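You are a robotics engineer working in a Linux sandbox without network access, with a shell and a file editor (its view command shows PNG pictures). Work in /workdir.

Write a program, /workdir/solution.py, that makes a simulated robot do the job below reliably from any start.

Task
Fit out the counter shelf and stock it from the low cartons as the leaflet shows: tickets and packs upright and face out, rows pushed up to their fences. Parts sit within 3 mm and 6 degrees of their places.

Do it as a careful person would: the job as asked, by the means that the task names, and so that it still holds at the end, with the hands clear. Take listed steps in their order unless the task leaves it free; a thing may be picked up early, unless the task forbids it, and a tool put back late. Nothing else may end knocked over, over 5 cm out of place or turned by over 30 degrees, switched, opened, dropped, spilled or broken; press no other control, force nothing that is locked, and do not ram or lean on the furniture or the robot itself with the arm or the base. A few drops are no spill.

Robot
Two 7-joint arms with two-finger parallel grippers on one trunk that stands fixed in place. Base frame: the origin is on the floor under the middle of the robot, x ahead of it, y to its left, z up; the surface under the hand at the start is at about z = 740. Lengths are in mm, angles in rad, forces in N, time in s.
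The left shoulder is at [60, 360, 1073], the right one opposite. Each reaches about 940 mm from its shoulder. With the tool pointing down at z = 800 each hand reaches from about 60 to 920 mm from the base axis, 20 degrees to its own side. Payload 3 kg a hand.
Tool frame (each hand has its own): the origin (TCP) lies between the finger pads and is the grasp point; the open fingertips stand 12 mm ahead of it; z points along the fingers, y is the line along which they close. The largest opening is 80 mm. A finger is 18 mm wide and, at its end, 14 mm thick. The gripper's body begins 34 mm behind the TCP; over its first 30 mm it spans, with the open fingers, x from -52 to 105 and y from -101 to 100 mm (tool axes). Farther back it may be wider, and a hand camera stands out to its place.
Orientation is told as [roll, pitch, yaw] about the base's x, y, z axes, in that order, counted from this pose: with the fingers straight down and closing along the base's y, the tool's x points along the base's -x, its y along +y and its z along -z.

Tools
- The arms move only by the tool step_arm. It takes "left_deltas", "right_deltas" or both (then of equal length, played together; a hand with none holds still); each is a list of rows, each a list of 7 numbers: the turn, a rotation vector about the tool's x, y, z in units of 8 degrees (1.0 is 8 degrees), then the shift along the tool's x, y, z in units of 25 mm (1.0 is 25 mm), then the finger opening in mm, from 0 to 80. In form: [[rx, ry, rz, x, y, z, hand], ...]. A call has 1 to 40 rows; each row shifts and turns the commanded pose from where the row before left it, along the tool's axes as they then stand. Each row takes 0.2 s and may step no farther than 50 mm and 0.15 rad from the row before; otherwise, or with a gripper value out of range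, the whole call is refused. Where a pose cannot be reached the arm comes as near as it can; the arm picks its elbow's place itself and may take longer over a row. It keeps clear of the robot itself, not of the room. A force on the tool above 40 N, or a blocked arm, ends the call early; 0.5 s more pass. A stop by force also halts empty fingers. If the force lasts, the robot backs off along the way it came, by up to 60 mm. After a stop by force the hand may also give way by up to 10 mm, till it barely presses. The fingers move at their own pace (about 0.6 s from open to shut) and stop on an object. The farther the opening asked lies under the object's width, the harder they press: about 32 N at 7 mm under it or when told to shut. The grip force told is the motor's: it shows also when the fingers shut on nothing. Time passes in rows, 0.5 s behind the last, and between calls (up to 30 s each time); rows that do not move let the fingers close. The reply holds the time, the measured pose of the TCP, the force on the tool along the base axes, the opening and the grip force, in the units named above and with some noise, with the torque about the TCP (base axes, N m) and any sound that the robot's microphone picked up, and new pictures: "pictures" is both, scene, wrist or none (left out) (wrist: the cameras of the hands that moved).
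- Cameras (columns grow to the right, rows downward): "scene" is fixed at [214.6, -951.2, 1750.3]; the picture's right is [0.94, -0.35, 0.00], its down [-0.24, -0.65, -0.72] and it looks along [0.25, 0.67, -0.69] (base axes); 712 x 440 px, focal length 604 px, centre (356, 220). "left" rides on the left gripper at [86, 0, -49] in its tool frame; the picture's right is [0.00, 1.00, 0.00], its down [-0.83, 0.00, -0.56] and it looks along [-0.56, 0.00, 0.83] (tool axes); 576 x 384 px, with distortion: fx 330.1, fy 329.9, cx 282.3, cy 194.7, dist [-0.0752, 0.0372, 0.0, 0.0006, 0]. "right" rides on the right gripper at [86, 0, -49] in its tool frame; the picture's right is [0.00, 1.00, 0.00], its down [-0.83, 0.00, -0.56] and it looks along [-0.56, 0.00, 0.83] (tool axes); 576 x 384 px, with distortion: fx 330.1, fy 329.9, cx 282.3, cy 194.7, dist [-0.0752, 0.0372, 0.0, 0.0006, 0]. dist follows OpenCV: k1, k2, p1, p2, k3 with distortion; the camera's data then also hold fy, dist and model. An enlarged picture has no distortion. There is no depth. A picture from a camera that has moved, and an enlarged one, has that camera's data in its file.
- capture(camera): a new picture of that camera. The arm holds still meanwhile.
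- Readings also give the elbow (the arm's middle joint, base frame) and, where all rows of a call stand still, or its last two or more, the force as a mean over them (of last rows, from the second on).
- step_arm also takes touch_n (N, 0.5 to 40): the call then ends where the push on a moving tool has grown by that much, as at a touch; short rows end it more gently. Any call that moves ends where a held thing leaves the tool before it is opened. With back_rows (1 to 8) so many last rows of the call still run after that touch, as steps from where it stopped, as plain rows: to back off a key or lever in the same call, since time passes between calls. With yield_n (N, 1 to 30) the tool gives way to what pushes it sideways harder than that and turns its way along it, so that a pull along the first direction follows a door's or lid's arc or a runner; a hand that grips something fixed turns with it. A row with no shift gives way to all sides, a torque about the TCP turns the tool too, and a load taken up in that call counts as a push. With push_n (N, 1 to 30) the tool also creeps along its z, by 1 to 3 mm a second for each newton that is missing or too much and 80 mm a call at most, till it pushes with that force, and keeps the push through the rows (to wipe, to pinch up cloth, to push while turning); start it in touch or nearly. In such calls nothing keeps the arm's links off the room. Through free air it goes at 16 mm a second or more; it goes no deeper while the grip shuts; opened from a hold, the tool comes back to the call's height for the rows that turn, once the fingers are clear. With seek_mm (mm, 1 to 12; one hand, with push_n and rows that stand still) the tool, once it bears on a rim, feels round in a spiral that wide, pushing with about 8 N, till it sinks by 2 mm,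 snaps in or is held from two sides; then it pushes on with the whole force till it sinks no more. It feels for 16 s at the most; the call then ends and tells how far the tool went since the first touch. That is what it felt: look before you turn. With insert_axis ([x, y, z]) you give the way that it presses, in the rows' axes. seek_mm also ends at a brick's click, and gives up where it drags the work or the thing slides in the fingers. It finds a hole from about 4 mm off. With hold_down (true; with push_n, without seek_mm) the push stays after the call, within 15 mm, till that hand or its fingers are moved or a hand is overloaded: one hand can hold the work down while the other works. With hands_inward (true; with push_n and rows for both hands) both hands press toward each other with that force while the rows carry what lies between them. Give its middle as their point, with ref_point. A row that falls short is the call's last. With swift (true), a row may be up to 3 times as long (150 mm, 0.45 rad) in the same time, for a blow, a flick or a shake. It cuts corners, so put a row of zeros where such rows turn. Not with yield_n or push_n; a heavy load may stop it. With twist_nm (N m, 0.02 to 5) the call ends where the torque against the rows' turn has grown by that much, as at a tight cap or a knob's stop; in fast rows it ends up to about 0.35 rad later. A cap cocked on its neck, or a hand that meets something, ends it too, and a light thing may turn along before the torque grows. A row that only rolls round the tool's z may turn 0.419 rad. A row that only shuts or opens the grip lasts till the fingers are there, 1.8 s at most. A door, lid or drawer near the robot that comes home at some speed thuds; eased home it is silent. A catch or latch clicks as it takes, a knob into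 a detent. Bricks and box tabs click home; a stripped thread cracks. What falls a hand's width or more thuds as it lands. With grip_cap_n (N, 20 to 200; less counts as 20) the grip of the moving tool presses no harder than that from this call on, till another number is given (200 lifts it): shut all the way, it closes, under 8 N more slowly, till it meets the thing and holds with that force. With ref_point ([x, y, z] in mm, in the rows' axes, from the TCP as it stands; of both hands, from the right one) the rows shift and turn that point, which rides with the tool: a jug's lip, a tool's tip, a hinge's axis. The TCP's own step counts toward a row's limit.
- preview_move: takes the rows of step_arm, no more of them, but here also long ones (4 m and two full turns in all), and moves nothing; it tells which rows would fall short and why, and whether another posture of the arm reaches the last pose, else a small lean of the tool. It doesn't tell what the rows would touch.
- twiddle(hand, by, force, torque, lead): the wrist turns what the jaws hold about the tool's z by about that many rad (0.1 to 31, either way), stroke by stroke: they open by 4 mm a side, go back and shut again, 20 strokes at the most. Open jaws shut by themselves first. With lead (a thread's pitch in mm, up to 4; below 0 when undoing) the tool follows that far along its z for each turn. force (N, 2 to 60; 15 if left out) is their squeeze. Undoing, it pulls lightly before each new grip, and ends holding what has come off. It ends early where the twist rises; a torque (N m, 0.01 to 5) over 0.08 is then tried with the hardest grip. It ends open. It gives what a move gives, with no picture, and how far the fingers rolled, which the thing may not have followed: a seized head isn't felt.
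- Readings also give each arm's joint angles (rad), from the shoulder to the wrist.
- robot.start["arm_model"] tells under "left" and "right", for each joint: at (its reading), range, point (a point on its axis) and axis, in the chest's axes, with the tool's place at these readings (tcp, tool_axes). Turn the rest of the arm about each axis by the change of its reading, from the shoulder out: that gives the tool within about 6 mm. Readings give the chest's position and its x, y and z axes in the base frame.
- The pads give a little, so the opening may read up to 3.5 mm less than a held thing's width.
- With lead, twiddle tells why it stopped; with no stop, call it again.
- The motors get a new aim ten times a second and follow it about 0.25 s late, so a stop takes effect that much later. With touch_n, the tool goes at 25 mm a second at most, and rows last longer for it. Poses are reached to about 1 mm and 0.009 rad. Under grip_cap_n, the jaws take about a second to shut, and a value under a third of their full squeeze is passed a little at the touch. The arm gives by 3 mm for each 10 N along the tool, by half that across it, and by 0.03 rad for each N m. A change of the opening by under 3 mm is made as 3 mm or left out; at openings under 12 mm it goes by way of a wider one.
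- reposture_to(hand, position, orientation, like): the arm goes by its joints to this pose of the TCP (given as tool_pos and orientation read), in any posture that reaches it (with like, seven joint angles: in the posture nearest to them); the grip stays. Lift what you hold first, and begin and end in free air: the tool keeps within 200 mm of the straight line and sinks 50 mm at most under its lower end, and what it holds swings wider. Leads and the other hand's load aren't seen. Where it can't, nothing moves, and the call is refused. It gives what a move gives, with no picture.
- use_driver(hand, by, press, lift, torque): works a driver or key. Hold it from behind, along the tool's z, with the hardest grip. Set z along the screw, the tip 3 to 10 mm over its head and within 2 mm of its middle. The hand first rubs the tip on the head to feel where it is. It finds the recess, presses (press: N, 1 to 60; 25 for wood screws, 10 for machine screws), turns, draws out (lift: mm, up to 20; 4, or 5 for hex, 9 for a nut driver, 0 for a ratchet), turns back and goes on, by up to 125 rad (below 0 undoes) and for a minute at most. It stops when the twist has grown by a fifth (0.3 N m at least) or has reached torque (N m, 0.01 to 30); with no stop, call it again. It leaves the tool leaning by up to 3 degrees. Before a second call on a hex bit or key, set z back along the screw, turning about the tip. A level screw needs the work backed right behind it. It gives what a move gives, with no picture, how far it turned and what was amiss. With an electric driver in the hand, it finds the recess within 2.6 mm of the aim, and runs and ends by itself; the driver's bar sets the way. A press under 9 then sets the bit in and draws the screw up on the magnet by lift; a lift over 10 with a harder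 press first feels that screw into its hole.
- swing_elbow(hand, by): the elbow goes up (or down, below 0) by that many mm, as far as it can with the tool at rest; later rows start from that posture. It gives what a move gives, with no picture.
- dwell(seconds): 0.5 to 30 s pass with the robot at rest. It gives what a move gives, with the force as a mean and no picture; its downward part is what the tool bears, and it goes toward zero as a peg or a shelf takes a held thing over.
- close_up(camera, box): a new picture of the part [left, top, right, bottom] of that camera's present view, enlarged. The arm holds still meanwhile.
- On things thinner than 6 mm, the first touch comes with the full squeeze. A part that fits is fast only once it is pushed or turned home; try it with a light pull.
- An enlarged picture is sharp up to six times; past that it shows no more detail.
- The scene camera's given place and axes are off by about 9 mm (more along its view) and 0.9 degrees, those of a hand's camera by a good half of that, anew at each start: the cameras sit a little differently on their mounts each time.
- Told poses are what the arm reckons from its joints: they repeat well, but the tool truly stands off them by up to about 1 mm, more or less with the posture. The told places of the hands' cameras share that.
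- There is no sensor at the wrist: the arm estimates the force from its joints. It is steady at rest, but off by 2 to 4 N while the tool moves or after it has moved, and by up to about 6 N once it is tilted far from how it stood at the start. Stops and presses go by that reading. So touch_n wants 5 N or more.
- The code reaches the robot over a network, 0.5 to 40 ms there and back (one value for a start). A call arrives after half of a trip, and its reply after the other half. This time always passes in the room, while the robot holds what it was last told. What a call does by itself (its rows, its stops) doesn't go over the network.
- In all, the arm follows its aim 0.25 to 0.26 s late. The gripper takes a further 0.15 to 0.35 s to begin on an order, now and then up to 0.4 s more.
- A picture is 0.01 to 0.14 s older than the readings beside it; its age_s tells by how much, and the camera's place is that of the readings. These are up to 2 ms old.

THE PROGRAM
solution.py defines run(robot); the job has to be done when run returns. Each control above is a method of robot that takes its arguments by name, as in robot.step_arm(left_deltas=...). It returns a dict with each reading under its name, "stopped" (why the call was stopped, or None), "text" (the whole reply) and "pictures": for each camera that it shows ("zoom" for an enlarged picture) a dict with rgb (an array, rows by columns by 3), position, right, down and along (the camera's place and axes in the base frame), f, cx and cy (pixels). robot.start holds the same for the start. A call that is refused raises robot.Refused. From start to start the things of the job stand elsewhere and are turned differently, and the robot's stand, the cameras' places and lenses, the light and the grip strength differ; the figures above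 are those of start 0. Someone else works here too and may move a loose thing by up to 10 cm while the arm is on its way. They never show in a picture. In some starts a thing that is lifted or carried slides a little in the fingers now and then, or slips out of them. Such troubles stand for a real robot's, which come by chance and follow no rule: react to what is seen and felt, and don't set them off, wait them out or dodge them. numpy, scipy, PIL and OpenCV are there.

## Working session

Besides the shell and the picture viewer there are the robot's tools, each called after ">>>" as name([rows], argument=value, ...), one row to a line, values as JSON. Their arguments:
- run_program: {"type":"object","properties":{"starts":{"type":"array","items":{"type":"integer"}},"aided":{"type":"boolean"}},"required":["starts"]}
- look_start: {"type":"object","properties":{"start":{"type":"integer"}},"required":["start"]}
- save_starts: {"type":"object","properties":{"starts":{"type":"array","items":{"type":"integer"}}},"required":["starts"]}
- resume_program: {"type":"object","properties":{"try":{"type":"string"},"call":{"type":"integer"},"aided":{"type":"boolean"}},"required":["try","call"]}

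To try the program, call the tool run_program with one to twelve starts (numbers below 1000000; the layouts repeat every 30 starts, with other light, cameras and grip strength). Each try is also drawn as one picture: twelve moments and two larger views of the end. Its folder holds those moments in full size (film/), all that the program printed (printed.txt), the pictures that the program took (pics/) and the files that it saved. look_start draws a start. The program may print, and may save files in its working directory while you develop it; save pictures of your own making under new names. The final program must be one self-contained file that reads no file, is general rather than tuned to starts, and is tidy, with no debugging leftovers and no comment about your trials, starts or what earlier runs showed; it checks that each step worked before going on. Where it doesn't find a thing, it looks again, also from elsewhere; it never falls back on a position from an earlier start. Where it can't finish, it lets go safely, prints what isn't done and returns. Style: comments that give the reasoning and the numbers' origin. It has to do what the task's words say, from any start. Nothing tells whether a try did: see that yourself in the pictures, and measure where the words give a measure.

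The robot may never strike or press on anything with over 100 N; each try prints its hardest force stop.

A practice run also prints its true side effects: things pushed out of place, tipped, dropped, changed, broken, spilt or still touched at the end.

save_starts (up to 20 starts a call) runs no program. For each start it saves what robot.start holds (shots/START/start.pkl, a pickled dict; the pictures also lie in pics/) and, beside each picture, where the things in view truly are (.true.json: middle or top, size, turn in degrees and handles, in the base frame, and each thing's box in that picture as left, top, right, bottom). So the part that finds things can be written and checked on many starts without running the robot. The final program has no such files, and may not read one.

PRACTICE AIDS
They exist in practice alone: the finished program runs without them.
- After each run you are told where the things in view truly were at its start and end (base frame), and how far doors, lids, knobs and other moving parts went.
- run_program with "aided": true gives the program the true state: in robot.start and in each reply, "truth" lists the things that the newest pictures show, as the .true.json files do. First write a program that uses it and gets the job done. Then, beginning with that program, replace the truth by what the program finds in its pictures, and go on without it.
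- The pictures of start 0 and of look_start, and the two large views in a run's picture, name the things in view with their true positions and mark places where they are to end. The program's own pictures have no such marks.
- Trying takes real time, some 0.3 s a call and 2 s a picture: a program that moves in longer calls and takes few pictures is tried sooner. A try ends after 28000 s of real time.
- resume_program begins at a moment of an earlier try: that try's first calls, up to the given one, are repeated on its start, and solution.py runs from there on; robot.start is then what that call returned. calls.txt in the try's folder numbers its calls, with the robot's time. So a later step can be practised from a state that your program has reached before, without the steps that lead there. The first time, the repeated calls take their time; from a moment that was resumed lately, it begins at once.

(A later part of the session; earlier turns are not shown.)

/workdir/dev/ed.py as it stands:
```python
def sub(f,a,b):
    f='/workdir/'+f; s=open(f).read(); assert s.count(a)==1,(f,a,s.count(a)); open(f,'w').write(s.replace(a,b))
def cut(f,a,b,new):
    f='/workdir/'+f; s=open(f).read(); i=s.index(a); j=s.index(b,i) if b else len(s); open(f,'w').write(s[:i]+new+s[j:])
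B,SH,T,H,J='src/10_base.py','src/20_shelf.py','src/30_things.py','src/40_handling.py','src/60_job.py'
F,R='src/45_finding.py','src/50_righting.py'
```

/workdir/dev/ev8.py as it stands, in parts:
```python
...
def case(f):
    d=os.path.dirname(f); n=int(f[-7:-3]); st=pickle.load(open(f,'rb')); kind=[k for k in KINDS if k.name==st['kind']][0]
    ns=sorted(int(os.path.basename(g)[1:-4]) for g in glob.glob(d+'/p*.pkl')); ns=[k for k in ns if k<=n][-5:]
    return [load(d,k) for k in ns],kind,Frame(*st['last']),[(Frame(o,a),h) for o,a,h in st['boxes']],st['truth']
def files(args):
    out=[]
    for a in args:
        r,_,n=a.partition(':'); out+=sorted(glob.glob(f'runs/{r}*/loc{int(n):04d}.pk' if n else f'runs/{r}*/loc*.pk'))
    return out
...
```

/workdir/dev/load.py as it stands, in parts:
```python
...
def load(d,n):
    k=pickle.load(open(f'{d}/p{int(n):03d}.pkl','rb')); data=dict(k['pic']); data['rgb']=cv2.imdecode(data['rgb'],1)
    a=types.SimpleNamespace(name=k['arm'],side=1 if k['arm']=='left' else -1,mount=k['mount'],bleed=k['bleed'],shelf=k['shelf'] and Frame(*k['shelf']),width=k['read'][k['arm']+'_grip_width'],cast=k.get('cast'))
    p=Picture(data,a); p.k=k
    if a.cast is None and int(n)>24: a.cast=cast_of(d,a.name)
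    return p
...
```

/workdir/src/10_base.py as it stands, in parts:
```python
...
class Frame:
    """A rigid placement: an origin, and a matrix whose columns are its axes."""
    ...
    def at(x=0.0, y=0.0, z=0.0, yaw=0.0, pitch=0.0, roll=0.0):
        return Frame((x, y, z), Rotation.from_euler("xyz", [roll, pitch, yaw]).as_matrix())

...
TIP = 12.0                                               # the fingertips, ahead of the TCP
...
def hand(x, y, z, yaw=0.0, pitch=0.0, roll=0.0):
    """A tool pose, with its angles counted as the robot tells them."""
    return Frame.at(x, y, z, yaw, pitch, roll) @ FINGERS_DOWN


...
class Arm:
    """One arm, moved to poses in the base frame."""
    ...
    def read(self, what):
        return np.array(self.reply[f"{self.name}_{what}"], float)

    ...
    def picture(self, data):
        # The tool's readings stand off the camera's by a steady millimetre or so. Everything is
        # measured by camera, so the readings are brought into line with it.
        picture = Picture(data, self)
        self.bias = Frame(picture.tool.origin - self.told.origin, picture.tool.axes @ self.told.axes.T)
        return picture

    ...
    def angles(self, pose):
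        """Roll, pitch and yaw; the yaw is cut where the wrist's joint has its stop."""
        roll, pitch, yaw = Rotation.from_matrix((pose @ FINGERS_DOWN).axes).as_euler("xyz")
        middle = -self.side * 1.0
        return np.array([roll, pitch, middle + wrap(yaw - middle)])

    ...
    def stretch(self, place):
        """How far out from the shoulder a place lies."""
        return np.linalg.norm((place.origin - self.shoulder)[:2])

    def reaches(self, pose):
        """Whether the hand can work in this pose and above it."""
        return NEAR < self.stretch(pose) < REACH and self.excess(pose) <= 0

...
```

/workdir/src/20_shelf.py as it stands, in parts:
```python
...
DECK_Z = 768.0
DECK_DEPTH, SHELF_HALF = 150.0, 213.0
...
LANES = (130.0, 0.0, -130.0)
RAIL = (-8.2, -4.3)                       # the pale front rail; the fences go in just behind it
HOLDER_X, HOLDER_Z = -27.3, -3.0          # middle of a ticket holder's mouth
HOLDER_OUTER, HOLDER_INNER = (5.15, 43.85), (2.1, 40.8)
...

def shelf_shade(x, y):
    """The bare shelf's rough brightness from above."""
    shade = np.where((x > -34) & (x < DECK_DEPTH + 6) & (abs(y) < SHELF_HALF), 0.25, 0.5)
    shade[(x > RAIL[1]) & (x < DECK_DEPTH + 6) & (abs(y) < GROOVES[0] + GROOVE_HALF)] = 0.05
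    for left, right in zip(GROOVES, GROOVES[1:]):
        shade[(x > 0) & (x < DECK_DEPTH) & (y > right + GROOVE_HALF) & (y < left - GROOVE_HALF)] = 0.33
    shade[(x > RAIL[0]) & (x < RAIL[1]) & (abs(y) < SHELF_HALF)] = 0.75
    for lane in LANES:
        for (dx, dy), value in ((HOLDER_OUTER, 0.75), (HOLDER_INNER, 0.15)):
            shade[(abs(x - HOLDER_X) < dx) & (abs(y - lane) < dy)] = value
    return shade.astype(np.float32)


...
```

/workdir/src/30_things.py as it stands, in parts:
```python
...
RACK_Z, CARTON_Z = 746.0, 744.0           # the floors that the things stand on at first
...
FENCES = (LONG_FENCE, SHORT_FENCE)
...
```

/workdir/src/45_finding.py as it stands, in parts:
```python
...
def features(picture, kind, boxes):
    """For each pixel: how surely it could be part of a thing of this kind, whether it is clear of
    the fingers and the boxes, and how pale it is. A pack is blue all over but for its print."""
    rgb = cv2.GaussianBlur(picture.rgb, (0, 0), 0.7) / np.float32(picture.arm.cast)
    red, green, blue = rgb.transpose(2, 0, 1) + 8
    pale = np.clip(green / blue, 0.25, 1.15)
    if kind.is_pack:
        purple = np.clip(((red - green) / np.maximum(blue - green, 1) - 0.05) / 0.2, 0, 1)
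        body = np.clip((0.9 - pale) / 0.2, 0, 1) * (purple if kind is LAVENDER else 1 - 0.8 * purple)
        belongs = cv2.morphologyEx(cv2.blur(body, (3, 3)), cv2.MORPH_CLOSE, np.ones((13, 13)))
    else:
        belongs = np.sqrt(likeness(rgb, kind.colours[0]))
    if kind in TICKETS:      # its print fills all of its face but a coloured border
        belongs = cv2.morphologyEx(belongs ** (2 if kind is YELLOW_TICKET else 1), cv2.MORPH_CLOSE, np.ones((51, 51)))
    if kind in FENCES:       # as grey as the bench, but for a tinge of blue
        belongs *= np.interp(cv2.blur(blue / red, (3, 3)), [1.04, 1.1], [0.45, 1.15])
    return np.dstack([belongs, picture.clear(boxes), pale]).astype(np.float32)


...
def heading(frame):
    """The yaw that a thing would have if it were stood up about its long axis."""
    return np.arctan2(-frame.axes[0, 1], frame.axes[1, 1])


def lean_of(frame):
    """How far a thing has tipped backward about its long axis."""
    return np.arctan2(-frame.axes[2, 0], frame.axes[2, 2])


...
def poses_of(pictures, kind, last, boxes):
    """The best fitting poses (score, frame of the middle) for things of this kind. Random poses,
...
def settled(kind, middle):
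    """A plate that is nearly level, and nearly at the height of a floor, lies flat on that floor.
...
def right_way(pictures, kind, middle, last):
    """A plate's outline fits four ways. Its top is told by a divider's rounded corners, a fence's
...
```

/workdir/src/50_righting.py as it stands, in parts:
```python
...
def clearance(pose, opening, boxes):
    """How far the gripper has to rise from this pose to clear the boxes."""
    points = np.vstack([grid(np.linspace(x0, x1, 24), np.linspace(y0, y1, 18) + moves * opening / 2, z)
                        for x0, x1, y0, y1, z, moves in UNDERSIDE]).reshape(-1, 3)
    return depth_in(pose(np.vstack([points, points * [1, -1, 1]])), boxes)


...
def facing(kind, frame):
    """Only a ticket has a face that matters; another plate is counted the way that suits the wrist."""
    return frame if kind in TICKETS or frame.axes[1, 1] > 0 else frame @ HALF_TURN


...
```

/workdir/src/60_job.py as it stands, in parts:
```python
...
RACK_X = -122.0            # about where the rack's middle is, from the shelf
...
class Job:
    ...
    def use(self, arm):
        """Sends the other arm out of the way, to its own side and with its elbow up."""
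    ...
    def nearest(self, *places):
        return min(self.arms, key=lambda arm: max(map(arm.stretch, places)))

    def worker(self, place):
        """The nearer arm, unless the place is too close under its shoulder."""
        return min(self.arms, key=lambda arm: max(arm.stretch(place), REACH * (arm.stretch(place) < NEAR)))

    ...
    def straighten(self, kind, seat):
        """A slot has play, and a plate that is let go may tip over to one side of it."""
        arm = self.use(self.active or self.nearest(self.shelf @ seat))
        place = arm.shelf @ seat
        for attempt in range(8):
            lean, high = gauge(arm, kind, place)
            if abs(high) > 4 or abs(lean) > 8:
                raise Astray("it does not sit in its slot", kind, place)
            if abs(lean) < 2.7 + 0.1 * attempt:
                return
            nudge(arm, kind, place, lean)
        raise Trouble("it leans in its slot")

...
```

```bash
cd /workdir && cat dev/mo.py dev/load.py dev/ev8.py; python3 dev/mo.py 048_start76 2 124 126
```

```text
import sys,glob,cv2,pickle,numpy as np
d=sys.argv[1]; cols=int(sys.argv[2]); ims=[]
for n in sys.argv[3:]:
    if '/' in n: d=n; continue
    im=cv2.imdecode(pickle.load(open(f'{d}/p{int(n):03d}.pkl','rb'))['pic']['rgb'],1); im=cv2.resize(im[::-1,::-1,::-1],(576,384)).copy(); cv2.putText(im,n,(5,375),0,.7,(0,255,255),2); ims.append(im)
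while len(ims)%cols: ims.append(0*ims[0])
cv2.imwrite('view/a.jpg',np.vstack([np.hstack(ims[i:i+cols]) for i in range(0,len(ims),cols)]),[1,92])
import pickle,glob,sys,types
import numpy as np,cv2
np.set_printoptions(precision=2,suppress=True,linewidth=200)
for f in sorted(glob.glob('/workdir/src/*.py')): exec(compile(open(f).read(),f,'exec'))
def load(d,n):
    k=pickle.load(open(f'{d}/p{int(n):03d}.pkl','rb')); data=dict(k['pic']); data['rgb']=cv2.imdecode(data['rgb'],1)
    a=types.SimpleNamespace(name=k['arm'],side=1 if k['arm']=='left' else -1,mount=k['mount'],bleed=k['bleed'],shelf=k['shelf'] and Frame(*k['shelf']),width=k['read'][k['arm']+'_grip_width'],cast=k.get('cast'))
    p=Picture(data,a); p.k=k
    if a.cast is None and int(n)>24: a.cast=cast_of(d,a.name)
    return p
def index(d): return pickle.load(open(d+'/index.pk','rb'))
def sheet(ims,cols,name='view/a.jpg'):
    h=max(i.shape[0] for i in ims); w=max(i.shape[1] for i in ims)
    ims=[np.pad(np.clip(i if i.ndim==3 else np.dstack([i]*3),0,255).astype(np.uint8),((0,h-i.shape[0]+2),(0,w-i.shape[1]+2),(0,0))) for i in ims]
    while len(ims)%cols: ims.append(0*ims[0])
    cv2.imwrite(name,np.vstack([np.hstack(ims[i:i+cols]) for i in range(0,len(ims),cols)])[...,::-1],[1,92])
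import functools
@functools.lru_cache(None)
def cast_of(d,h):
    P=[p for p in [load(d,f[-7:-4]) for f in sorted(glob.glob(d+'/p*.pkl'))[:10]] if p.arm.name==h]; p=P[4]
    v,ok=p.sample(p.rgb,p.arm.shelf(grid(np.arange(10,140,5.),np.arange(-200,200,5.)))); m=np.median(v[ok],0); return m/m[1]/DECK_TINT
# offline evaluation of locate on saved loc datasets: ev8.py RUN:N ... | GLOB
exec(open('/workdir/dev/load.py').read())
import time,os
def log(*a): pass
def draw(p,kind,f,col):
    c=np.reshape(np.meshgrid(*[(-1,1)]*3),(3,8)).T; px=p.project(f(c*[kind.thickness/2,kind.length/2,kind.height/2]))
    for i in range(8):
        for j in range(i):
            if np.sum(c[i]!=c[j])==1: cv2.line(p.im,tuple(np.int32(px[i]*8)),tuple(np.int32(px[j]*8)),col,1,cv2.LINE_AA,3)
def case(f):
    d=os.path.dirname(f); n=int(f[-7:-3]); st=pickle.load(open(f,'rb')); kind=[k for k in KINDS if k.name==st['kind']][0]
    ns=sorted(int(os.path.basename(g)[1:-4]) for g in glob.glob(d+'/p*.pkl')); ns=[k for k in ns if k<=n][-5:]
    return [load(d,k) for k in ns],kind,Frame(*st['last']),[(Frame(o,a),h) for o,a,h in st['boxes']],st['truth']
def files(args):
    out=[]
    for a in args:
        r,_,n=a.partition(':'); out+=sorted(glob.glob(f'runs/{r}*/loc{int(n):04d}.pk' if n else f'runs/{r}*/loc*.pk'))
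    return out
if __name__=='__main__':
  ims=[]
  for f in files(sys.argv[1:]):
    ps,kind,last,boxes,t=case(f)
    F=poses_of(ps,kind,last,boxes); s,m=F[0]
    if not kind.is_pack: m=right_way(ps,kind,settled(kind,m),last)
    e=Rotation.from_matrix(m.axes).as_euler('ZXY',True)
    print(f[5:8],f.split('start')[1][:-3],kind.name[:8],f'{s:.2f}/{F[1][0] if F[1:] else 0:.2f}',m.origin.round().astype(int),e.round().astype(int),t and f"err {(m.origin-t['centre']).round().astype(int)} y{t['yaw']+90:.0f} t{t['tilt']}")
    for i,p in enumerate([ps[0],ps[0],ps[1]]):
        ft=features(p,kind,boxes)
        p.im=p.rgb.astype(np.uint8) if i==0 else np.uint8(np.dstack([ft[...,0]*255,ft[...,0]*255,ft[...,0]*155+100*(1-ft[...,1])]))
        draw(p,kind,m,(255,0,0)); ims.append(p.im[::-1,::-1])
  sheet(ims[:9],3)Traceback (most recent call last):
  File "/workdir/dev/mo.py", line 5, in <module>
    im=cv2.imdecode(pickle.load(open(f'{d}/p{int(n):03d}.pkl','rb'))['pic']['rgb'],1); im=cv2.resize(im[::-1,::-1,::-1],(576,384)).copy(); cv2.putText(im,n,(5,375),0,.7,(0,255,255),2); ims.append(im)
                                ~~~~^^^^^^^^^^^^^^^^^^^^^^^^^^^^^^^
FileNotFoundError: [Errno 2] No such file or directory: '048_start76/p124.pkl'
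```

View /workdir/view/a.jpg

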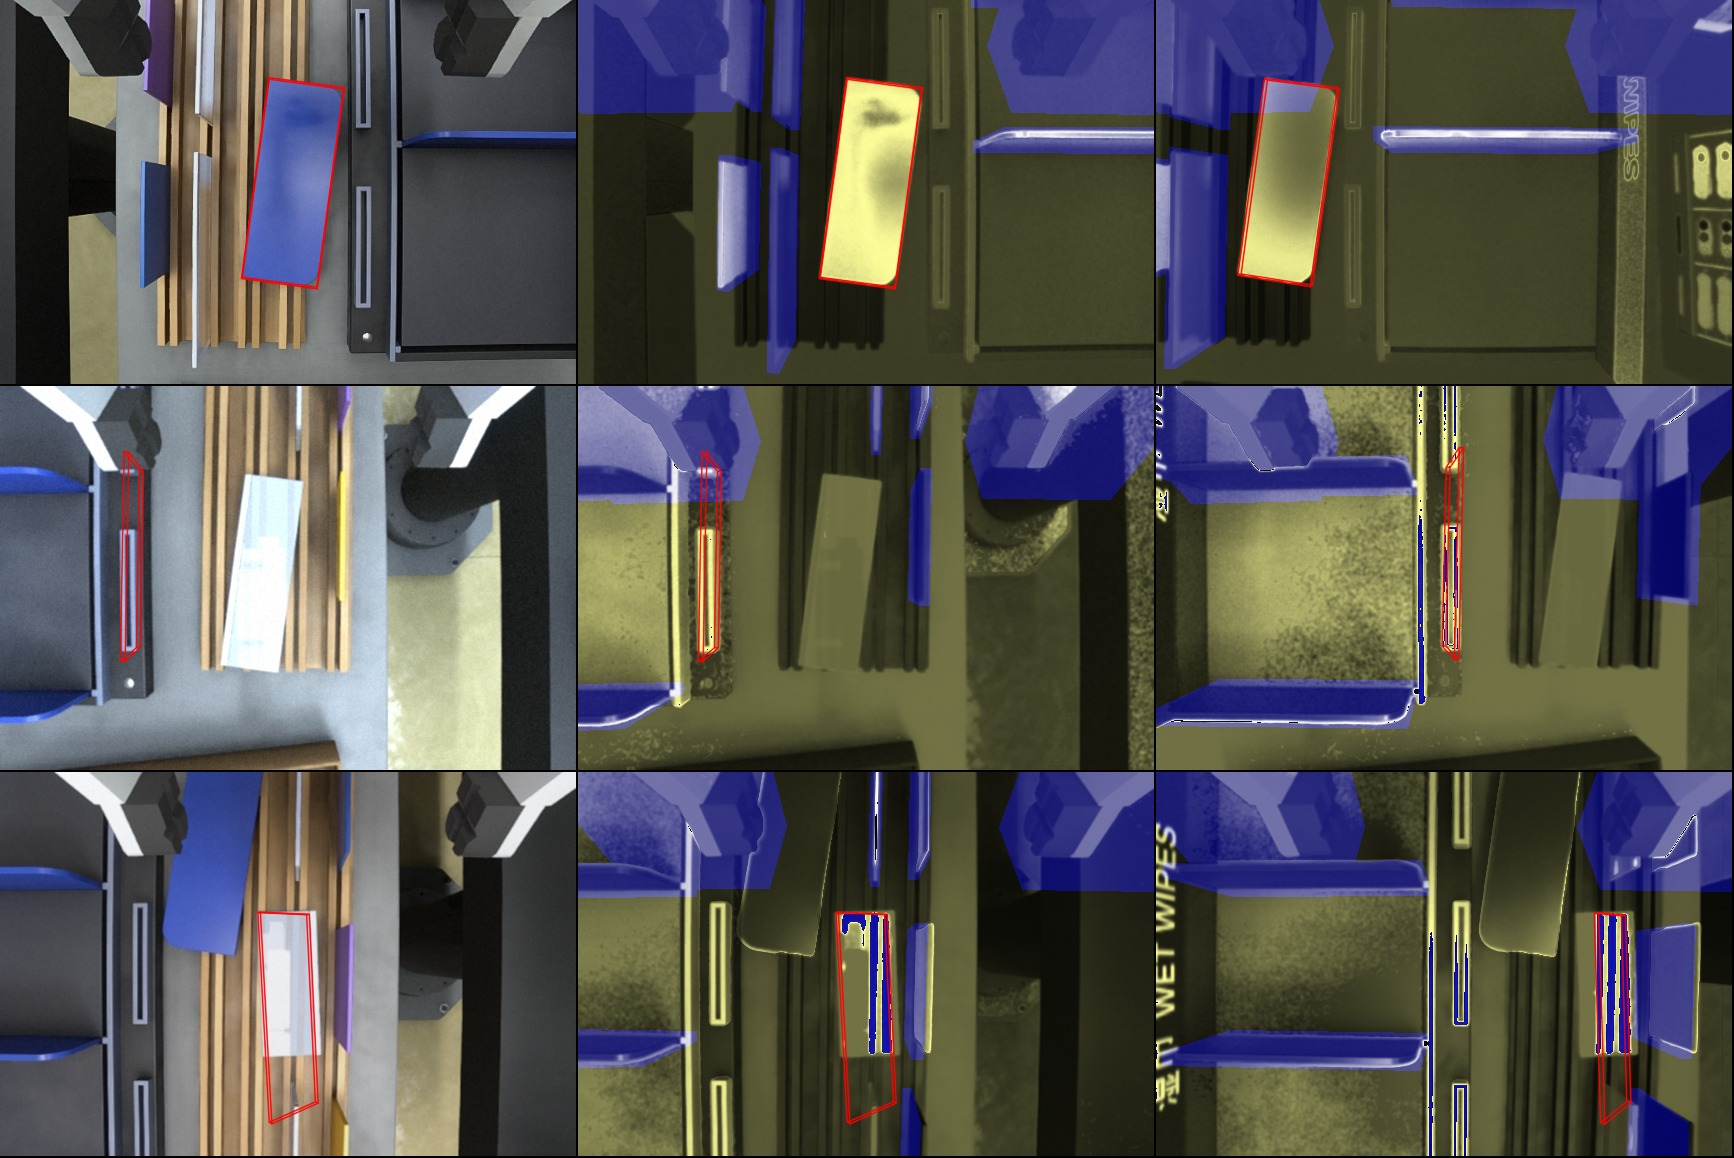

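```bash
cd /workdir && python3 dev/mo.py runs/048_start76 2 124 126
```

```text
(no output)
```

View /workdir/view/a.jpg

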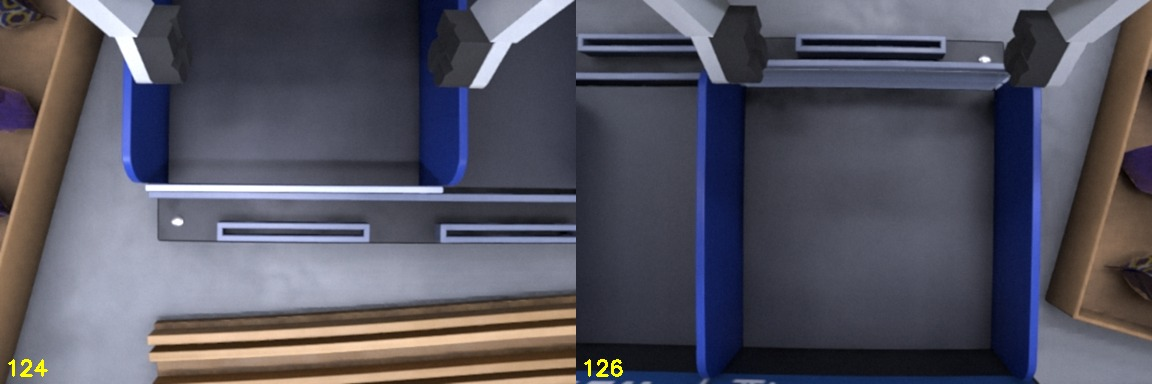

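```bash
cd /workdir && python3 - <<'E'
exec(open('dev/ed.py').read())
sub(J,'''        arm = self.use(self.active or self.nearest(self.shelf @ seat))
        place = arm.shelf @ seat
''','''        arm = self.use(self.worker(self.shelf @ seat))
        place = arm.shelf @ seat
''')
E
cat > dev/ev9.py <<'E'
# why no room: ev9.py RUN:N ...
__name__='x'
exec(open('/workdir/dev/ev8.py').read())
def mkarm(name):
    a=Arm.__new__(Arm); a.name=name; a.side=1 if name=='left' else -1; a.shoulder=np.array([60.,a.side*360,1073]); return a
for f in files(sys.argv[1:]):
    ps,kind,last,boxes,t=case(f)
    s,m=poses_of(ps,kind,last,boxes)[0]; m=right_way(ps,kind,settled(kind,m),last)
    frame=facing(kind,m@Frame([0,0,kind.height/2])); shelf=ps[0].arm.shelf
    print(f,kind.name,ps[0].arm.name,m.origin,np.degrees([heading(frame),lean_of(frame)]),'slope',np.degrees(np.arcsin(m.axes[2,1])),'shelf',shelf.origin,t and (t['centre'],t['tilt']))
    extra=[(shelf@Frame([RACK_X,0,RACK_Z-DECK_Z]),(57,500,7.5)),(shelf@Frame([61,0,-20]),(95,SHELF_HALF,14))]
    for arm in map(mkarm,('left','right')):
        upper=np.sign(frame.axes[2,0])
        for along in (28,45,60,10,-5):
            grip=(Frame.at(0,arm.side*along,-kind.height/2,pitch=upper*np.pi/2)@hand(0,0,TIP-kind.thickness/2,-arm.side*np.pi/2))
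            p=frame@grip
            print('  ',arm.name,along,arm.reaches(p),round(arm.stretch(p)),np.round(arm.angles(p),2),[(b[0].origin.round().tolist(),round(c,1)) for b in boxes+extra if (c:=clearance(p,kind.height+8,[b]))])
E
python3 dev/ev9.py 047_start66:160 047_start68:135 047_start68:439 047_start73:79
```

```text
runs/047_start66/loc0160.pk divider right [387.53 -33.22 758.  ] [-7.62 90.  ] slope 7.0167092985348775e-15 shelf [465.76  50.39 767.16] ([389.0, -33.0, 758.0], 90)
   left 28 True 493 [ 0.   0.  -1.7] [([541.0, -5.0, 783.0], np.float64(10.2)), ([527.0, 50.0, 747.0], np.float64(5.2))]
   left 45 True 482 [ 0.   0.  -1.7] [([541.0, -5.0, 783.0], np.float64(10.2)), ([527.0, 50.0, 747.0], np.float64(5.2))]
   left 60 True 473 [ 0.   0.  -1.7] [([541.0, -5.0, 783.0], np.float64(10.2)), ([527.0, 50.0, 747.0], np.float64(5.2))]
   left 10 True 505 [ 0.   0.  -1.7] [([325.0, -84.0, 768.0], np.float64(11.0)), ([527.0, 50.0, 747.0], np.float64(5.2))]
   left -5 True 515 [ 0.   0.  -1.7] [([325.0, -84.0, 768.0], np.float64(11.0)), ([527.0, 50.0, 747.0], np.float64(5.2))]
   right 28 True 441 [0.   0.   1.44] [([325.0, -84.0, 768.0], np.float64(11.0))]
   right 45 True 428 [0.   0.   1.44] [([325.0, -84.0, 768.0], np.float64(11.0))]
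   right 60 True 417 [0.   0.   1.44] [([325.0, -84.0, 768.0], np.float64(11.0))]
   right 10 True 455 [0.   0.   1.44] [([325.0, -84.0, 768.0], np.float64(11.0)), ([527.0, 50.0, 747.0], np.float64(5.2))]
   right -5 True 467 [0.   0.   1.44] [([325.0, -84.0, 768.0], np.float64(11.0)), ([527.0, 50.0, 747.0], np.float64(5.2))]
runs/047_start68/loc0135.pk divider right [426.47 -85.8  758.  ] [-3.83 90.  ] slope 7.016709298534875e-15 shelf [516.04  49.24 766.88] ([427.0, -84.0, 758.0], 90)
   left 28 True 557 [ 0.    0.   -1.64] [([365.0, -130.0, 768.0], np.float64(11.0))]
   left 45 True 545 [ 0.    0.   -1.64] [([374.0, 18.0, 768.0], np.float64(11.0))]
   left 60 True 535 [ 0.    0.   -1.64] [([374.0, 18.0, 768.0], np.float64(11.0))]
   left 10 True 570 [ 0.    0.   -1.64] [([365.0, -130.0, 768.0], np.float64(11.0))]
   left -5 True 581 [ 0.    0.   -1.64] [([365.0, -130.0, 768.0], np.float64(11.0))]
   right 28 True 440 [ 0.  -0.   1.5] [([365.0, -130.0, 768.0], np.float64(11.0))]
   right 45 True 430 [ 0.  -0.   1.5] [([365.0, -130.0, 768.0], np.float64(11.0))]
   right 60 True 421 [ 0.  -0.   1.5] [([365.0, -130.0, 768.0], np.float64(11.0))]
   right 10 True 451 [ 0.  -0.   1.5] [([365.0, -130.0, 768.0], np.float64(11.0))]
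   right -5 True 461 [ 0.  -0.   1.5] [([365.0, -130.0, 768.0], np.float64(11.0))]
runs/047_start68/loc0439.pk short fence left [378.79  17.83 757.5 ] [-25.8  90. ] slope 0.0 shelf [517.14  49.05 768.31] ([378.0, 19.0, 757.0], 90)
   left 28 True 458 [ 0.    0.   -2.02] [([345.0, 21.0, 772.0], np.float64(19.0))]
   left 45 True 453 [ 0.    0.   -2.02] []
   left 60 True 449 [ 0.    0.   -2.02] []
   left 10 True 464 [ 0.    0.   -2.02] [([345.0, 21.0, 772.0], np.float64(43.0))]
   left -5 True 469 [ 0.    0.   -2.02] [([345.0, 21.0, 772.0], np.float64(43.0))]
   right 28 True 467 [0.   0.   1.12] [([345.0, 21.0, 772.0], np.float64(43.0))]
   right 45 True 451 [0.   0.   1.12] [([345.0, 21.0, 772.0], np.float64(43.0))]
   right 60 True 436 [0.   0.   1.12] []
   right 10 True 485 [0.   0.   1.12] [([345.0, 21.0, 772.0], np.float64(43.0))]
   right -5 True 499 [0.   0.   1.12] [([345.0, 21.0, 772.0], np.float64(43.0))]
runs/047_start73/loc0079.pk divider left [468.82 256.72 758.  ] [ -0.83 -90.  ] slope -4.969616689786745e-17 shelf [568.17 149.93 768.16] ([468.0, 257.0, 758.0], 90)
   left 28 True 416 [ 0.    0.   -1.59] [([437.0, 307.0, 768.0], np.float64(35.0))]
   left 45 True 414 [ 0.    0.   -1.59] [([437.0, 307.0, 768.0], np.float64(35.0))]
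   left 60 True 412 [ 0.    0.   -1.59] [([437.0, 307.0, 768.0], np.float64(35.0))]
   left 10 True 419 [ 0.    0.   -1.59] [([437.0, 307.0, 768.0], np.float64(35.0))]
   left -5 True 423 [ 0.    0.   -1.59] [([437.0, 307.0, 768.0], np.float64(35.0))]
   right 28 True 717 [0.   0.   1.56] [([437.0, 307.0, 768.0], np.float64(35.0))]
   right 45 True 702 [0.   0.   1.56] [([432.0, 158.0, 768.0], np.float64(35.0))]
   right 60 True 690 [0.   0.   1.56] [([432.0, 158.0, 768.0], np.float64(35.0))]
   right 10 True 732 [0.   0.   1.56] [([437.0, 307.0, 768.0], np.float64(35.0))]
   right -5 True 744 [0.   0.   1.56] [([437.0, 307.0, 768.0], np.float64(35.0))]
```

```bash
cd /workdir; ls dev
```

```text
ba0.py
ba1.py
base.py
calls.sh
chk.py
debug.py
drops.py
ed.py
ev1.py
ev2.py
ev3.py
ev4.py
ev5.py
ev6.py
ev7.py
ev8.py
ev9.py
exp1.py
exp10.py
exp11.py
exp11_ok.py
exp12.py
exp13.py
exp14.py
exp15.py
exp2.py
exp3.py
exp4.py
exp5.py
exp6.py
exp7.py
exp8.py
exp9.py
geo.py
harvest.py
harvest2.py
ik.py
last.py
lg.sh
load.py
m2.py
mkprint.py
mo.py
mol.sh
mont.py
moved.py
quad.py
resume.py
skins.pk
skins2.pk
src_v1
x.sh
```

```bash
cd /workdir && cat > dev/ev10.py <<'E'
# locate over all saved sets of some kinds: ev10.py NAMEPART [globs]
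__name__='x'
exec(open('/workdir/dev/ev8.py').read())
from multiprocessing import get_context
def one(f):
    ps,kind,last,boxes,t=case(f)
    F=poses_of(ps,kind,last,boxes); s,m=F[0]
    if not kind.is_pack: m=right_way(ps,kind,settled(kind,m),last)
    e=Rotation.from_matrix(m.axes).as_euler('ZXY',True)
    return ' '.join(map(str,(f[5:8],f.split('start')[1][:-3],kind.name[:8],f'{s:.2f}/{F[1][0] if F[1:] else 0:.2f}',m.origin.round().astype(int),e.round().astype(int),t and f"err {(m.origin-t['centre']).round().astype(int)} y{t['yaw']+90:.0f} t{t['tilt']}")))
fs=[f for f in files(sys.argv[2:] or ['']) if sys.argv[1] in pickle.load(open(f,'rb'))['kind']]
import __main__; one.__module__='__main__'
cv2.setNumThreads(1)
with get_context('fork').Pool(2) as P:
    for r in P.imap(one,fs): print(r)
E
time python3 dev/ev10.py fence
```

```text
045 71/loc0397 long fen 0.42/0.20 [477 289 767] [  0   2 -23] err [0 2 2] y-1 t30
045 71/loc0407 long fen 0.23/0.23 [613 292 788] [0 0 8] err [136   5  23] y-1 t30
045 71/loc0417 long fen 0.09/0.09 [599 483 779] [ 37   0 -58] err [122 196  14] y-1 t30
045 71/loc0427 long fen 0.21/0.18 [591 179 777] [ 0  0 14] err [103 190   8] y-1 t5
045 71/loc0439 long fen 0.13/0.10 [417 294 748] [-87   0 -83] err [-60   7 -17] y-1 t30
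046 66/loc0259 long fen 0.61/0.00 [355 212 758] [ 7  0 90] err [-2 -1  0] y8 t90
046 66/loc0276 long fen 0.55/0.00 [346 213 758] [ 9  0 90] err [-1  0  0] y8 t90
046 66/loc0291 long fen 0.58/0.00 [354 213 758] [ 8  0 90] err [0 0 0] y8 t90
046 66/loc0306 long fen 0.55/0.00 [358 213 758] [ 8  0 90] err [-1  0  0] y8 t90
046 66/loc0321 long fen 0.55/0.00 [350 212 758] [ 9  0 90] err [-1  0  0] y8 t90
046 66/loc0336 long fen 0.55/0.00 [358 211 758] [ 8  0 90] err [-1 -1  0] y8 t90
046 66/loc0388 short fe 0.66/0.00 [320  64 758] [ 0  0 90] err [0 0 0] y-1 t90
046 66/loc0404 short fe 0.54/0.00 [319  64 758] [-1  0 90] err [-1  0  0] y-1 t90
046 66/loc0425 short fe 0.60/0.00 [322  45 758] [ 0  0 90] err [0 0 0] y-1 t90
046 66/loc0446 short fe 0.65/0.00 [323  20 758] [-1  0 90] err [0 1 0] y-1 t90
046 66/loc0469 short fe 0.50/0.00 [331  20 758] [-1  0 90] err [0 0 0] y-1 t90
046 66/loc0492 short fe 0.77/0.00 [322  20 758] [ 0  0 90] err [0 0 0] y-1 t90
046 69/loc0148 long fen 0.78/0.00 [454 205 758] [ 0  0 90] err [3 0 0] y0 t90
046 69/loc0163 long fen 0.60/0.00 [449 206 758] [-1  0 90] err [2 1 0] y0 t90
046 69/loc0178 long fen 0.70/0.00 [439 205 758] [-1  0 90] err [1 1 0] y0 t90
046 69/loc0199 long fen 0.71/0.00 [429 206 758] [-1  0 90] err [1 2 0] y0 t90
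046 69/loc0220 long fen 0.66/0.00 [437 206 758] [ 1  0 90] err [1 1 0] y0 t90
046 69/loc0241 long fen 0.71/0.00 [430 206 758] [-1  0 90] err [2 2 0] y0 t90
046 69/loc0291 short fe 0.89/0.00 [430  59 758] [-1  0 90] err [1 1 0] y-1 t90
046 69/loc0314 short fe 0.83/0.00 [431  33 758] [ 0  0 90] err [1 1 0] y-1 t90
046 69/loc0333 short fe 0.76/0.00 [441  32 758] [-1  0 90] err [2 0 0] y-1 t90
046 69/loc0354 short fe 0.89/0.00 [432  32 758] [ 0  0 90] err [0 0 0] y-1 t90
046 69/loc0373 short fe 0.76/0.00 [443  32 758] [ 0  0 90] err [2 1 0] y0 t90
046 69/loc0394 short fe 0.83/0.00 [433  32 758] [ 0  0 90] err [0 1 0] y0 t90
046 71/loc0293 short fe 0.28/0.17 [452 140 770] [ -2   0 -36] err [-5  2  5] y-2 t31
046 71/loc0307 short fe 0.28/0.16 [456 111 766] [ -3   0 -26] err [0 1 1] y-2 t31
046 71/loc0352 long fen 0.35/0.14 [453 296 769] [-2  0  1] err [-7  2  3] y-2 t25
046 71/loc0368 long fen 0.37/0.13 [453 297 765] [-2  0  0] err [-7  3 -1] y-2 t25
046 71/loc0384 long fen 0.33/0.13 [454 296 767] [-2  1 -1] err [-6  2  1] y-2 t25
046 75/loc0137 long fen 0.91/0.00 [338 243 758] [-5  0 90] err [-1 -1  0] y-5 t90
046 75/loc0193 short fe 1.02/0.00 [395 100 758] [  0   0 -90] err [ 1 -2  0] y0 t90
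046 75/loc0208 short fe 0.87/0.00 [386 101 758] [-1  0 90] err [ 1 -2  0] y0 t90
046 75/loc0270 long fen 0.93/0.00 [339 244 758] [-6  0 90] err [0 0 0] y-5 t90
046 75/loc0285 long fen 0.88/0.00 [331 244 758] [-5  0 90] err [ 1 -1  0] y-5 t90
046 75/loc0300 long fen 0.84/0.00 [339 246 758] [-5  0 90] err [0 0 0] y-5 t90
046 75/loc0315 long fen 0.93/0.00 [330 246 758] [-6  0 90] err [0 0 0] y-5 t90
046 75/loc0330 long fen 0.88/0.00 [338 246 758] [-5  0 90] err [ 0 -1  0] y-4 t90
047 66/loc0209 long fen 0.20/0.18 [331  85 769] [ 3 -1 50] None
047 66/loc0219 long fen 0.24/0.23 [449  22 779] [ 0  0 40] None
047 66/loc0362 short fe 0.66/0.00 [330  62 758] [ 4  0 90] err [-2 -3  0] y2 t90
047 66/loc0372 short fe 0.49/0.00 [331  65 758] [ 3  0 90] err [-1  0  0] y2 t90
047 66/loc0387 short fe 0.59/0.00 [352  64 758] [  2   0 -90] err [-1 -1  0] y1 t90
047 66/loc0419 short fe 0.29/0.26 [441 114 781] [108   1  37] err [-1 -1  2] y82 t90
047 66/loc0429 short fe 0.23/0.00 [460 113 770] [82  0 90] err [ 18  -2 -10] y82 t90
047 66/loc0443 long fen 0.33/0.21 [448  77 771] [-2 -1 32] None
047 66/loc0457 long fen 0.31/0.19 [440 157 774] [ 0 -4 -7] None
047 66/loc0467 long fen 0.38/0.23 [452 154 781] [ 0 -5 50] err [137 -58  14] y1 t4
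047 66/loc0481 long fen 0.36/0.22 [451 152 778] [-1  0 48] err [136 -60  11] y1 t4
047 66/loc0495 long fen 0.39/0.26 [452 153 778] [ 1  0 48] err [138 -59  11] y1 t4
047 66/loc0509 long fen 0.39/0.27 [452 152 778] [ 1  0 48] err [138 -60  11] y1 t4
047 68/loc0385 long fen 0.26/0.23 [381 170 758] [-4  0 90] err [ 0 -1  0] y-4 t90
047 68/loc0439 short fe 0.34/0.00 [379  18 758] [-26   0  90] err [ 1 -1  0] y-25 t90
047 68/loc0459 short fe 0.32/0.00 [379  18 758] [-26   0  90] err [ 1 -1  0] y-25 t90
047 68/loc0471 long fen 0.25/0.22 [380 170 758] [-4  0 90] err [-1 -1  0] y-3 t90
047 68/loc0486 long fen 0.29/0.22 [387 170 758] [-3  0 90] err [ 0 -1  0] y-3 t90
047 68/loc0504 long fen 0.29/0.19 [387 170 758] [-3  0 90] err [ 0 -1  0] y-3 t90
047 68/loc0522 long fen 0.29/0.20 [387 170 758] [-3  0 90] err [ 0 -1  0] y-3 t90
047 73/loc0314 long fen 0.88/0.00 [433 311 759] [-2  0 67] err [1 0 0] y-2 t74
047 73/loc0333 long fen 0.94/0.00 [442 312 758] [-3  0 90] err [1 0 0] y-3 t86
047 73/loc0372 long fen 0.88/0.00 [440 312 760] [-3  0 58] err [1 0 1] y-3 t64
047 73/loc0387 long fen 0.83/0.00 [440 312 760] [-3  0 61] err [1 0 1] y-3 t66
047 73/loc0414 long fen 0.31/0.22 [565 273 788] [-1 -2 -5] err [2 0 1] y-1 t9
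047 73/loc0468 short fe 0.36/0.24 [411 157 771] [ -3   0 -26] err [-3  0  6] y-3 t31
047 73/loc0482 short fe 0.37/0.17 [405 130 774] [-2  0  1] err [-7  1  9] y-3 t31
047 73/loc0533 long fen 0.65/0.00 [440   8 758] [-4  0 90] err [0 0 0] y-4 t90
047 73/loc0554 long fen 0.67/0.00 [459   8 758] [-3  0 90] err [1 0 0] y-4 t90
047 74/loc0137 long fen 0.22/0.20 [489 205 760] [ -1   0 -12] err [ 96 -14   3] y-8 t90
047 74/loc0147 long fen 0.19/0.19 [493 198 785] [ 0  0 -2] err [100 -21  28] y-8 t90
047 74/loc0157 long fen 0.14/0.11 [364 449 773] [10  0 36] err [-29 230  16] y-8 t90
047 74/loc0167 long fen 0.26/0.21 [489 126 763] [  2   0 -16] err [ 96 -93   6] y-8 t90
047 74/loc0177 long fen 0.24/0.23 [490 199 785] [  1   0 -10] err [ 97 -20  28] y-8 t90
047 74/loc0189 long fen 0.10/0.09 [154 324 769] [ 0  0 48] err [-239  105   12] y-8 t90
047 74/loc0234 short fe 0.63/0.00 [351  80 764] [ -2   0 -31] err [ 3 -2 -5] y-2 t48
047 74/loc0279 long fen 0.22/0.17 [489 205 760] [ -1   0 -12] err [ 98 -14   3] y-9 t90
047 74/loc0289 long fen 0.22/0.17 [489 204 761] [-1  0 -4] err [ 98 -15   4] y-9 t90
047 74/loc0305 long fen 0.20/0.19 [490 201 785] [  0   0 -10] err [ 99 -18  28] y-9 t90
047 74/loc0315 long fen 0.13/0.12 [554 249 763] [  83    0 -101] err [163  30   6] y-9 t90
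047 74/loc0325 long fen 0.16/0.11 [569 463 758] [  6   0 -90] err [178 244   0] y-9 t90
047 74/loc0335 long fen 0.24/0.24 [489 122 760] [  1   0 -12] err [ 98 -97   3] y-9 t90
047 74/loc0345 long fen 0.24/0.21 [490  74 764] [ 1  0 10] err [  99 -145    7] y-9 t90
048 76/loc0139 long fen 0.26/0.17 [464 181 788] [ 0  0 -2] err [-1  1 11] y0 t0
real	1m6.788s
user	2m8.893s
sys	0m2.218s
```

```bash
cd /workdir && python3 - <<'E'
exec(open('dev/ed.py').read())
sub(F,'''    if kind in FENCES:       # as grey as the bench, but for a tinge of blue
        belongs *= np.interp(cv2.blur(blue / red, (3, 3)), [1.04, 1.1], [0.45, 1.15])
''','''    if kind in FENCES:       # as grey as the bench, but for a tinge of blue or the glare on it
        belongs *= np.maximum(np.interp(cv2.blur(blue / red, (3, 3)), [1.04, 1.1], [0.45, 1.15]),
                              np.interp(picture.rgb.min(2), [195, 235], [0, 1.15]))
        boxes = [*boxes, *fittings(picture.arm.shelf)]      # these have its colour
''')
sub(SH,'''def shelf_shade(x, y):''','''def fittings(shelf):
    """Boxes round the front rail and the ticket holders."""
    return [(shelf @ Frame([np.mean(RAIL), 0, -6]), (3, SHELF_HALF, 7)),
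            *((shelf @ Frame([HOLDER_X, y, HOLDER_Z - 5]), np.add([*HOLDER_OUTER, 5], 1)) for y in LANES)]


def shelf_shade(x, y):''')
E
python3 dev/ev10.py fence 045 046_start71 047_start68 047_start74 047_start73 048 046_start75:137 046_start69:148 046_start66:259 046_start66:469| awk '{print}'
```

```text
045 71/loc0397 long fen 0.42/0.16 [477 290 766] [  0   0 -25] err [0 3 1] y-1 t30
045 71/loc0407 long fen 0.09/0.08 [626 289 765] [  0   0 -46] err [149   2   0] y-1 t30
045 71/loc0417 long fen 0.09/0.08 [580 508 769] [13  0  4] err [103 221   4] y-1 t30
045 71/loc0427 long fen 0.17/0.17 [493 178 765] [-2  0  1] err [  5 189  -4] y-1 t5
045 71/loc0439 long fen 0.19/0.18 [307 364 765] [ 0 -1 -5] err [-170   77    0] y-1 t30
046 71/loc0293 short fe 0.28/0.12 [452 140 770] [ -2   0 -35] err [-5  2  5] y-2 t31
046 71/loc0307 short fe 0.28/0.16 [456 111 766] [ -3   0 -26] err [0 1 1] y-2 t31
046 71/loc0352 long fen 0.36/0.14 [453 297 778] [-2  0  1] err [-7  3 12] y-2 t25
046 71/loc0368 long fen 0.38/0.14 [453 297 777] [-2  1  0] err [-7  3 11] y-2 t25
046 71/loc0384 long fen 0.37/0.14 [453 297 777] [-2  2  0] err [-7  3 11] y-2 t25
047 68/loc0385 long fen 0.84/0.00 [381 170 758] [-5  0 90] err [ 0 -1  0] y-4 t90
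047 68/loc0439 short fe 0.88/0.00 [378  18 758] [-25   0  90] err [ 0 -1  0] y-25 t90
047 68/loc0459 short fe 0.89/0.00 [378  18 758] [-26   0  90] err [ 0 -1  0] y-25 t90
047 68/loc0471 long fen 0.85/0.00 [380 170 758] [-4  0 90] err [-1 -1  0] y-3 t90
047 68/loc0486 long fen 0.81/0.00 [387 170 758] [-3  0 90] err [ 0 -1  0] y-3 t90
047 68/loc0504 long fen 0.50/0.00 [386 170 758] [-3  0 90] err [-1 -1  0] y-3 t90
047 68/loc0522 long fen 0.57/0.00 [387 171 758] [-3  0 90] err [0 0 0] y-3 t90
047 74/loc0137 long fen 0.77/0.00 [394 218 758] [ -8   0 -90] err [ 1 -1  0] y-8 t90
047 74/loc0147 long fen 0.92/0.00 [392 218 758] [ -8   0 -90] err [-1 -1  0] y-8 t90
047 74/loc0157 long fen 0.18/0.17 [403 284 762] [ -9   0 105] err [10 65  5] y-8 t90
047 74/loc0167 long fen 0.18/0.16 [387 185 767] [-8  0 63] err [ -6 -34  10] y-8 t90
047 74/loc0177 long fen 0.75/0.00 [392 217 758] [ -8   0 -90] err [-1 -2  0] y-8 t90
047 74/loc0189 long fen 0.23/0.20 [189 354 774] [ 0  0 -8] err [-204  135   17] y-8 t90
047 74/loc0234 short fe 0.73/0.38 [347  81 768] [ -2  -1 -44] err [-1 -1 -1] y-2 t48
047 74/loc0279 long fen 0.85/0.00 [391 217 758] [ -9   0 -90] err [ 0 -2  0] y-9 t90
047 74/loc0289 long fen 0.84/0.00 [390 218 758] [ -9   0 -90] err [-1 -1  0] y-9 t90
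047 74/loc0305 long fen 0.81/0.00 [390 217 758] [-10   0 -90] err [-1 -2  0] y-9 t90
047 74/loc0315 long fen 0.09/0.07 [571 223 766] [65  0  8] err [180   4   9] y-9 t90
047 74/loc0325 long fen 0.18/0.16 [398 252 758] [-9  0 90] err [ 7 33  0] y-9 t90
047 74/loc0335 long fen 0.22/0.14 [373 144 778] [-47   2 -15] err [-18 -75  21] y-9 t90
047 74/loc0345 long fen 0.71/0.00 [390 218 758] [ -9   0 -90] err [-1 -1  0] y-9 t90
047 73/loc0314 long fen 0.95/0.00 [433 311 759] [-2  0 67] err [1 0 0] y-2 t74
047 73/loc0333 long fen 0.96/0.00 [442 312 758] [-3  0 90] err [1 0 0] y-3 t86
047 73/loc0372 long fen 0.93/0.00 [440 312 760] [-3  0 58] err [1 0 1] y-3 t64
047 73/loc0387 long fen 0.94/0.00 [440 312 760] [-3  0 60] err [1 0 1] y-3 t66
047 73/loc0414 long fen 0.18/0.08 [470 260 758] [ -3   0 -90] err [-93 -13 -30] y-1 t9
047 73/loc0468 short fe 0.37/0.11 [411 158 771] [ -2   0 -27] err [-3  1  6] y-3 t31
047 73/loc0482 short fe 0.38/0.16 [404 130 767] [-2  1  5] err [-8  1  2] y-3 t31
047 73/loc0533 long fen 0.80/0.00 [441   8 758] [-4  0 90] err [1 0 0] y-4 t90
047 73/loc0554 long fen 0.88/0.00 [459   8 758] [-4  0 90] err [1 0 0] y-4 t90
048 76/loc0139 long fen 0.23/0.14 [464 180 778] [ 0 -2  3] err [-1  0  1] y0 t0
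046 75/loc0137 long fen 1.03/0.00 [339 243 758] [-5  0 90] err [ 0 -1  0] y-5 t90
046 69/loc0148 long fen 0.83/0.00 [453 205 758] [-1  0 90] err [2 0 0] y0 t90
046 66/loc0259 long fen 0.92/0.00 [356 212 758] [ 8  0 90] err [-1 -1  0] y8 t90
046 66/loc0469 short fe 0.70/0.00 [330  20 751] [-1  0 67] err [-1  0 -6] y-1 t90
```

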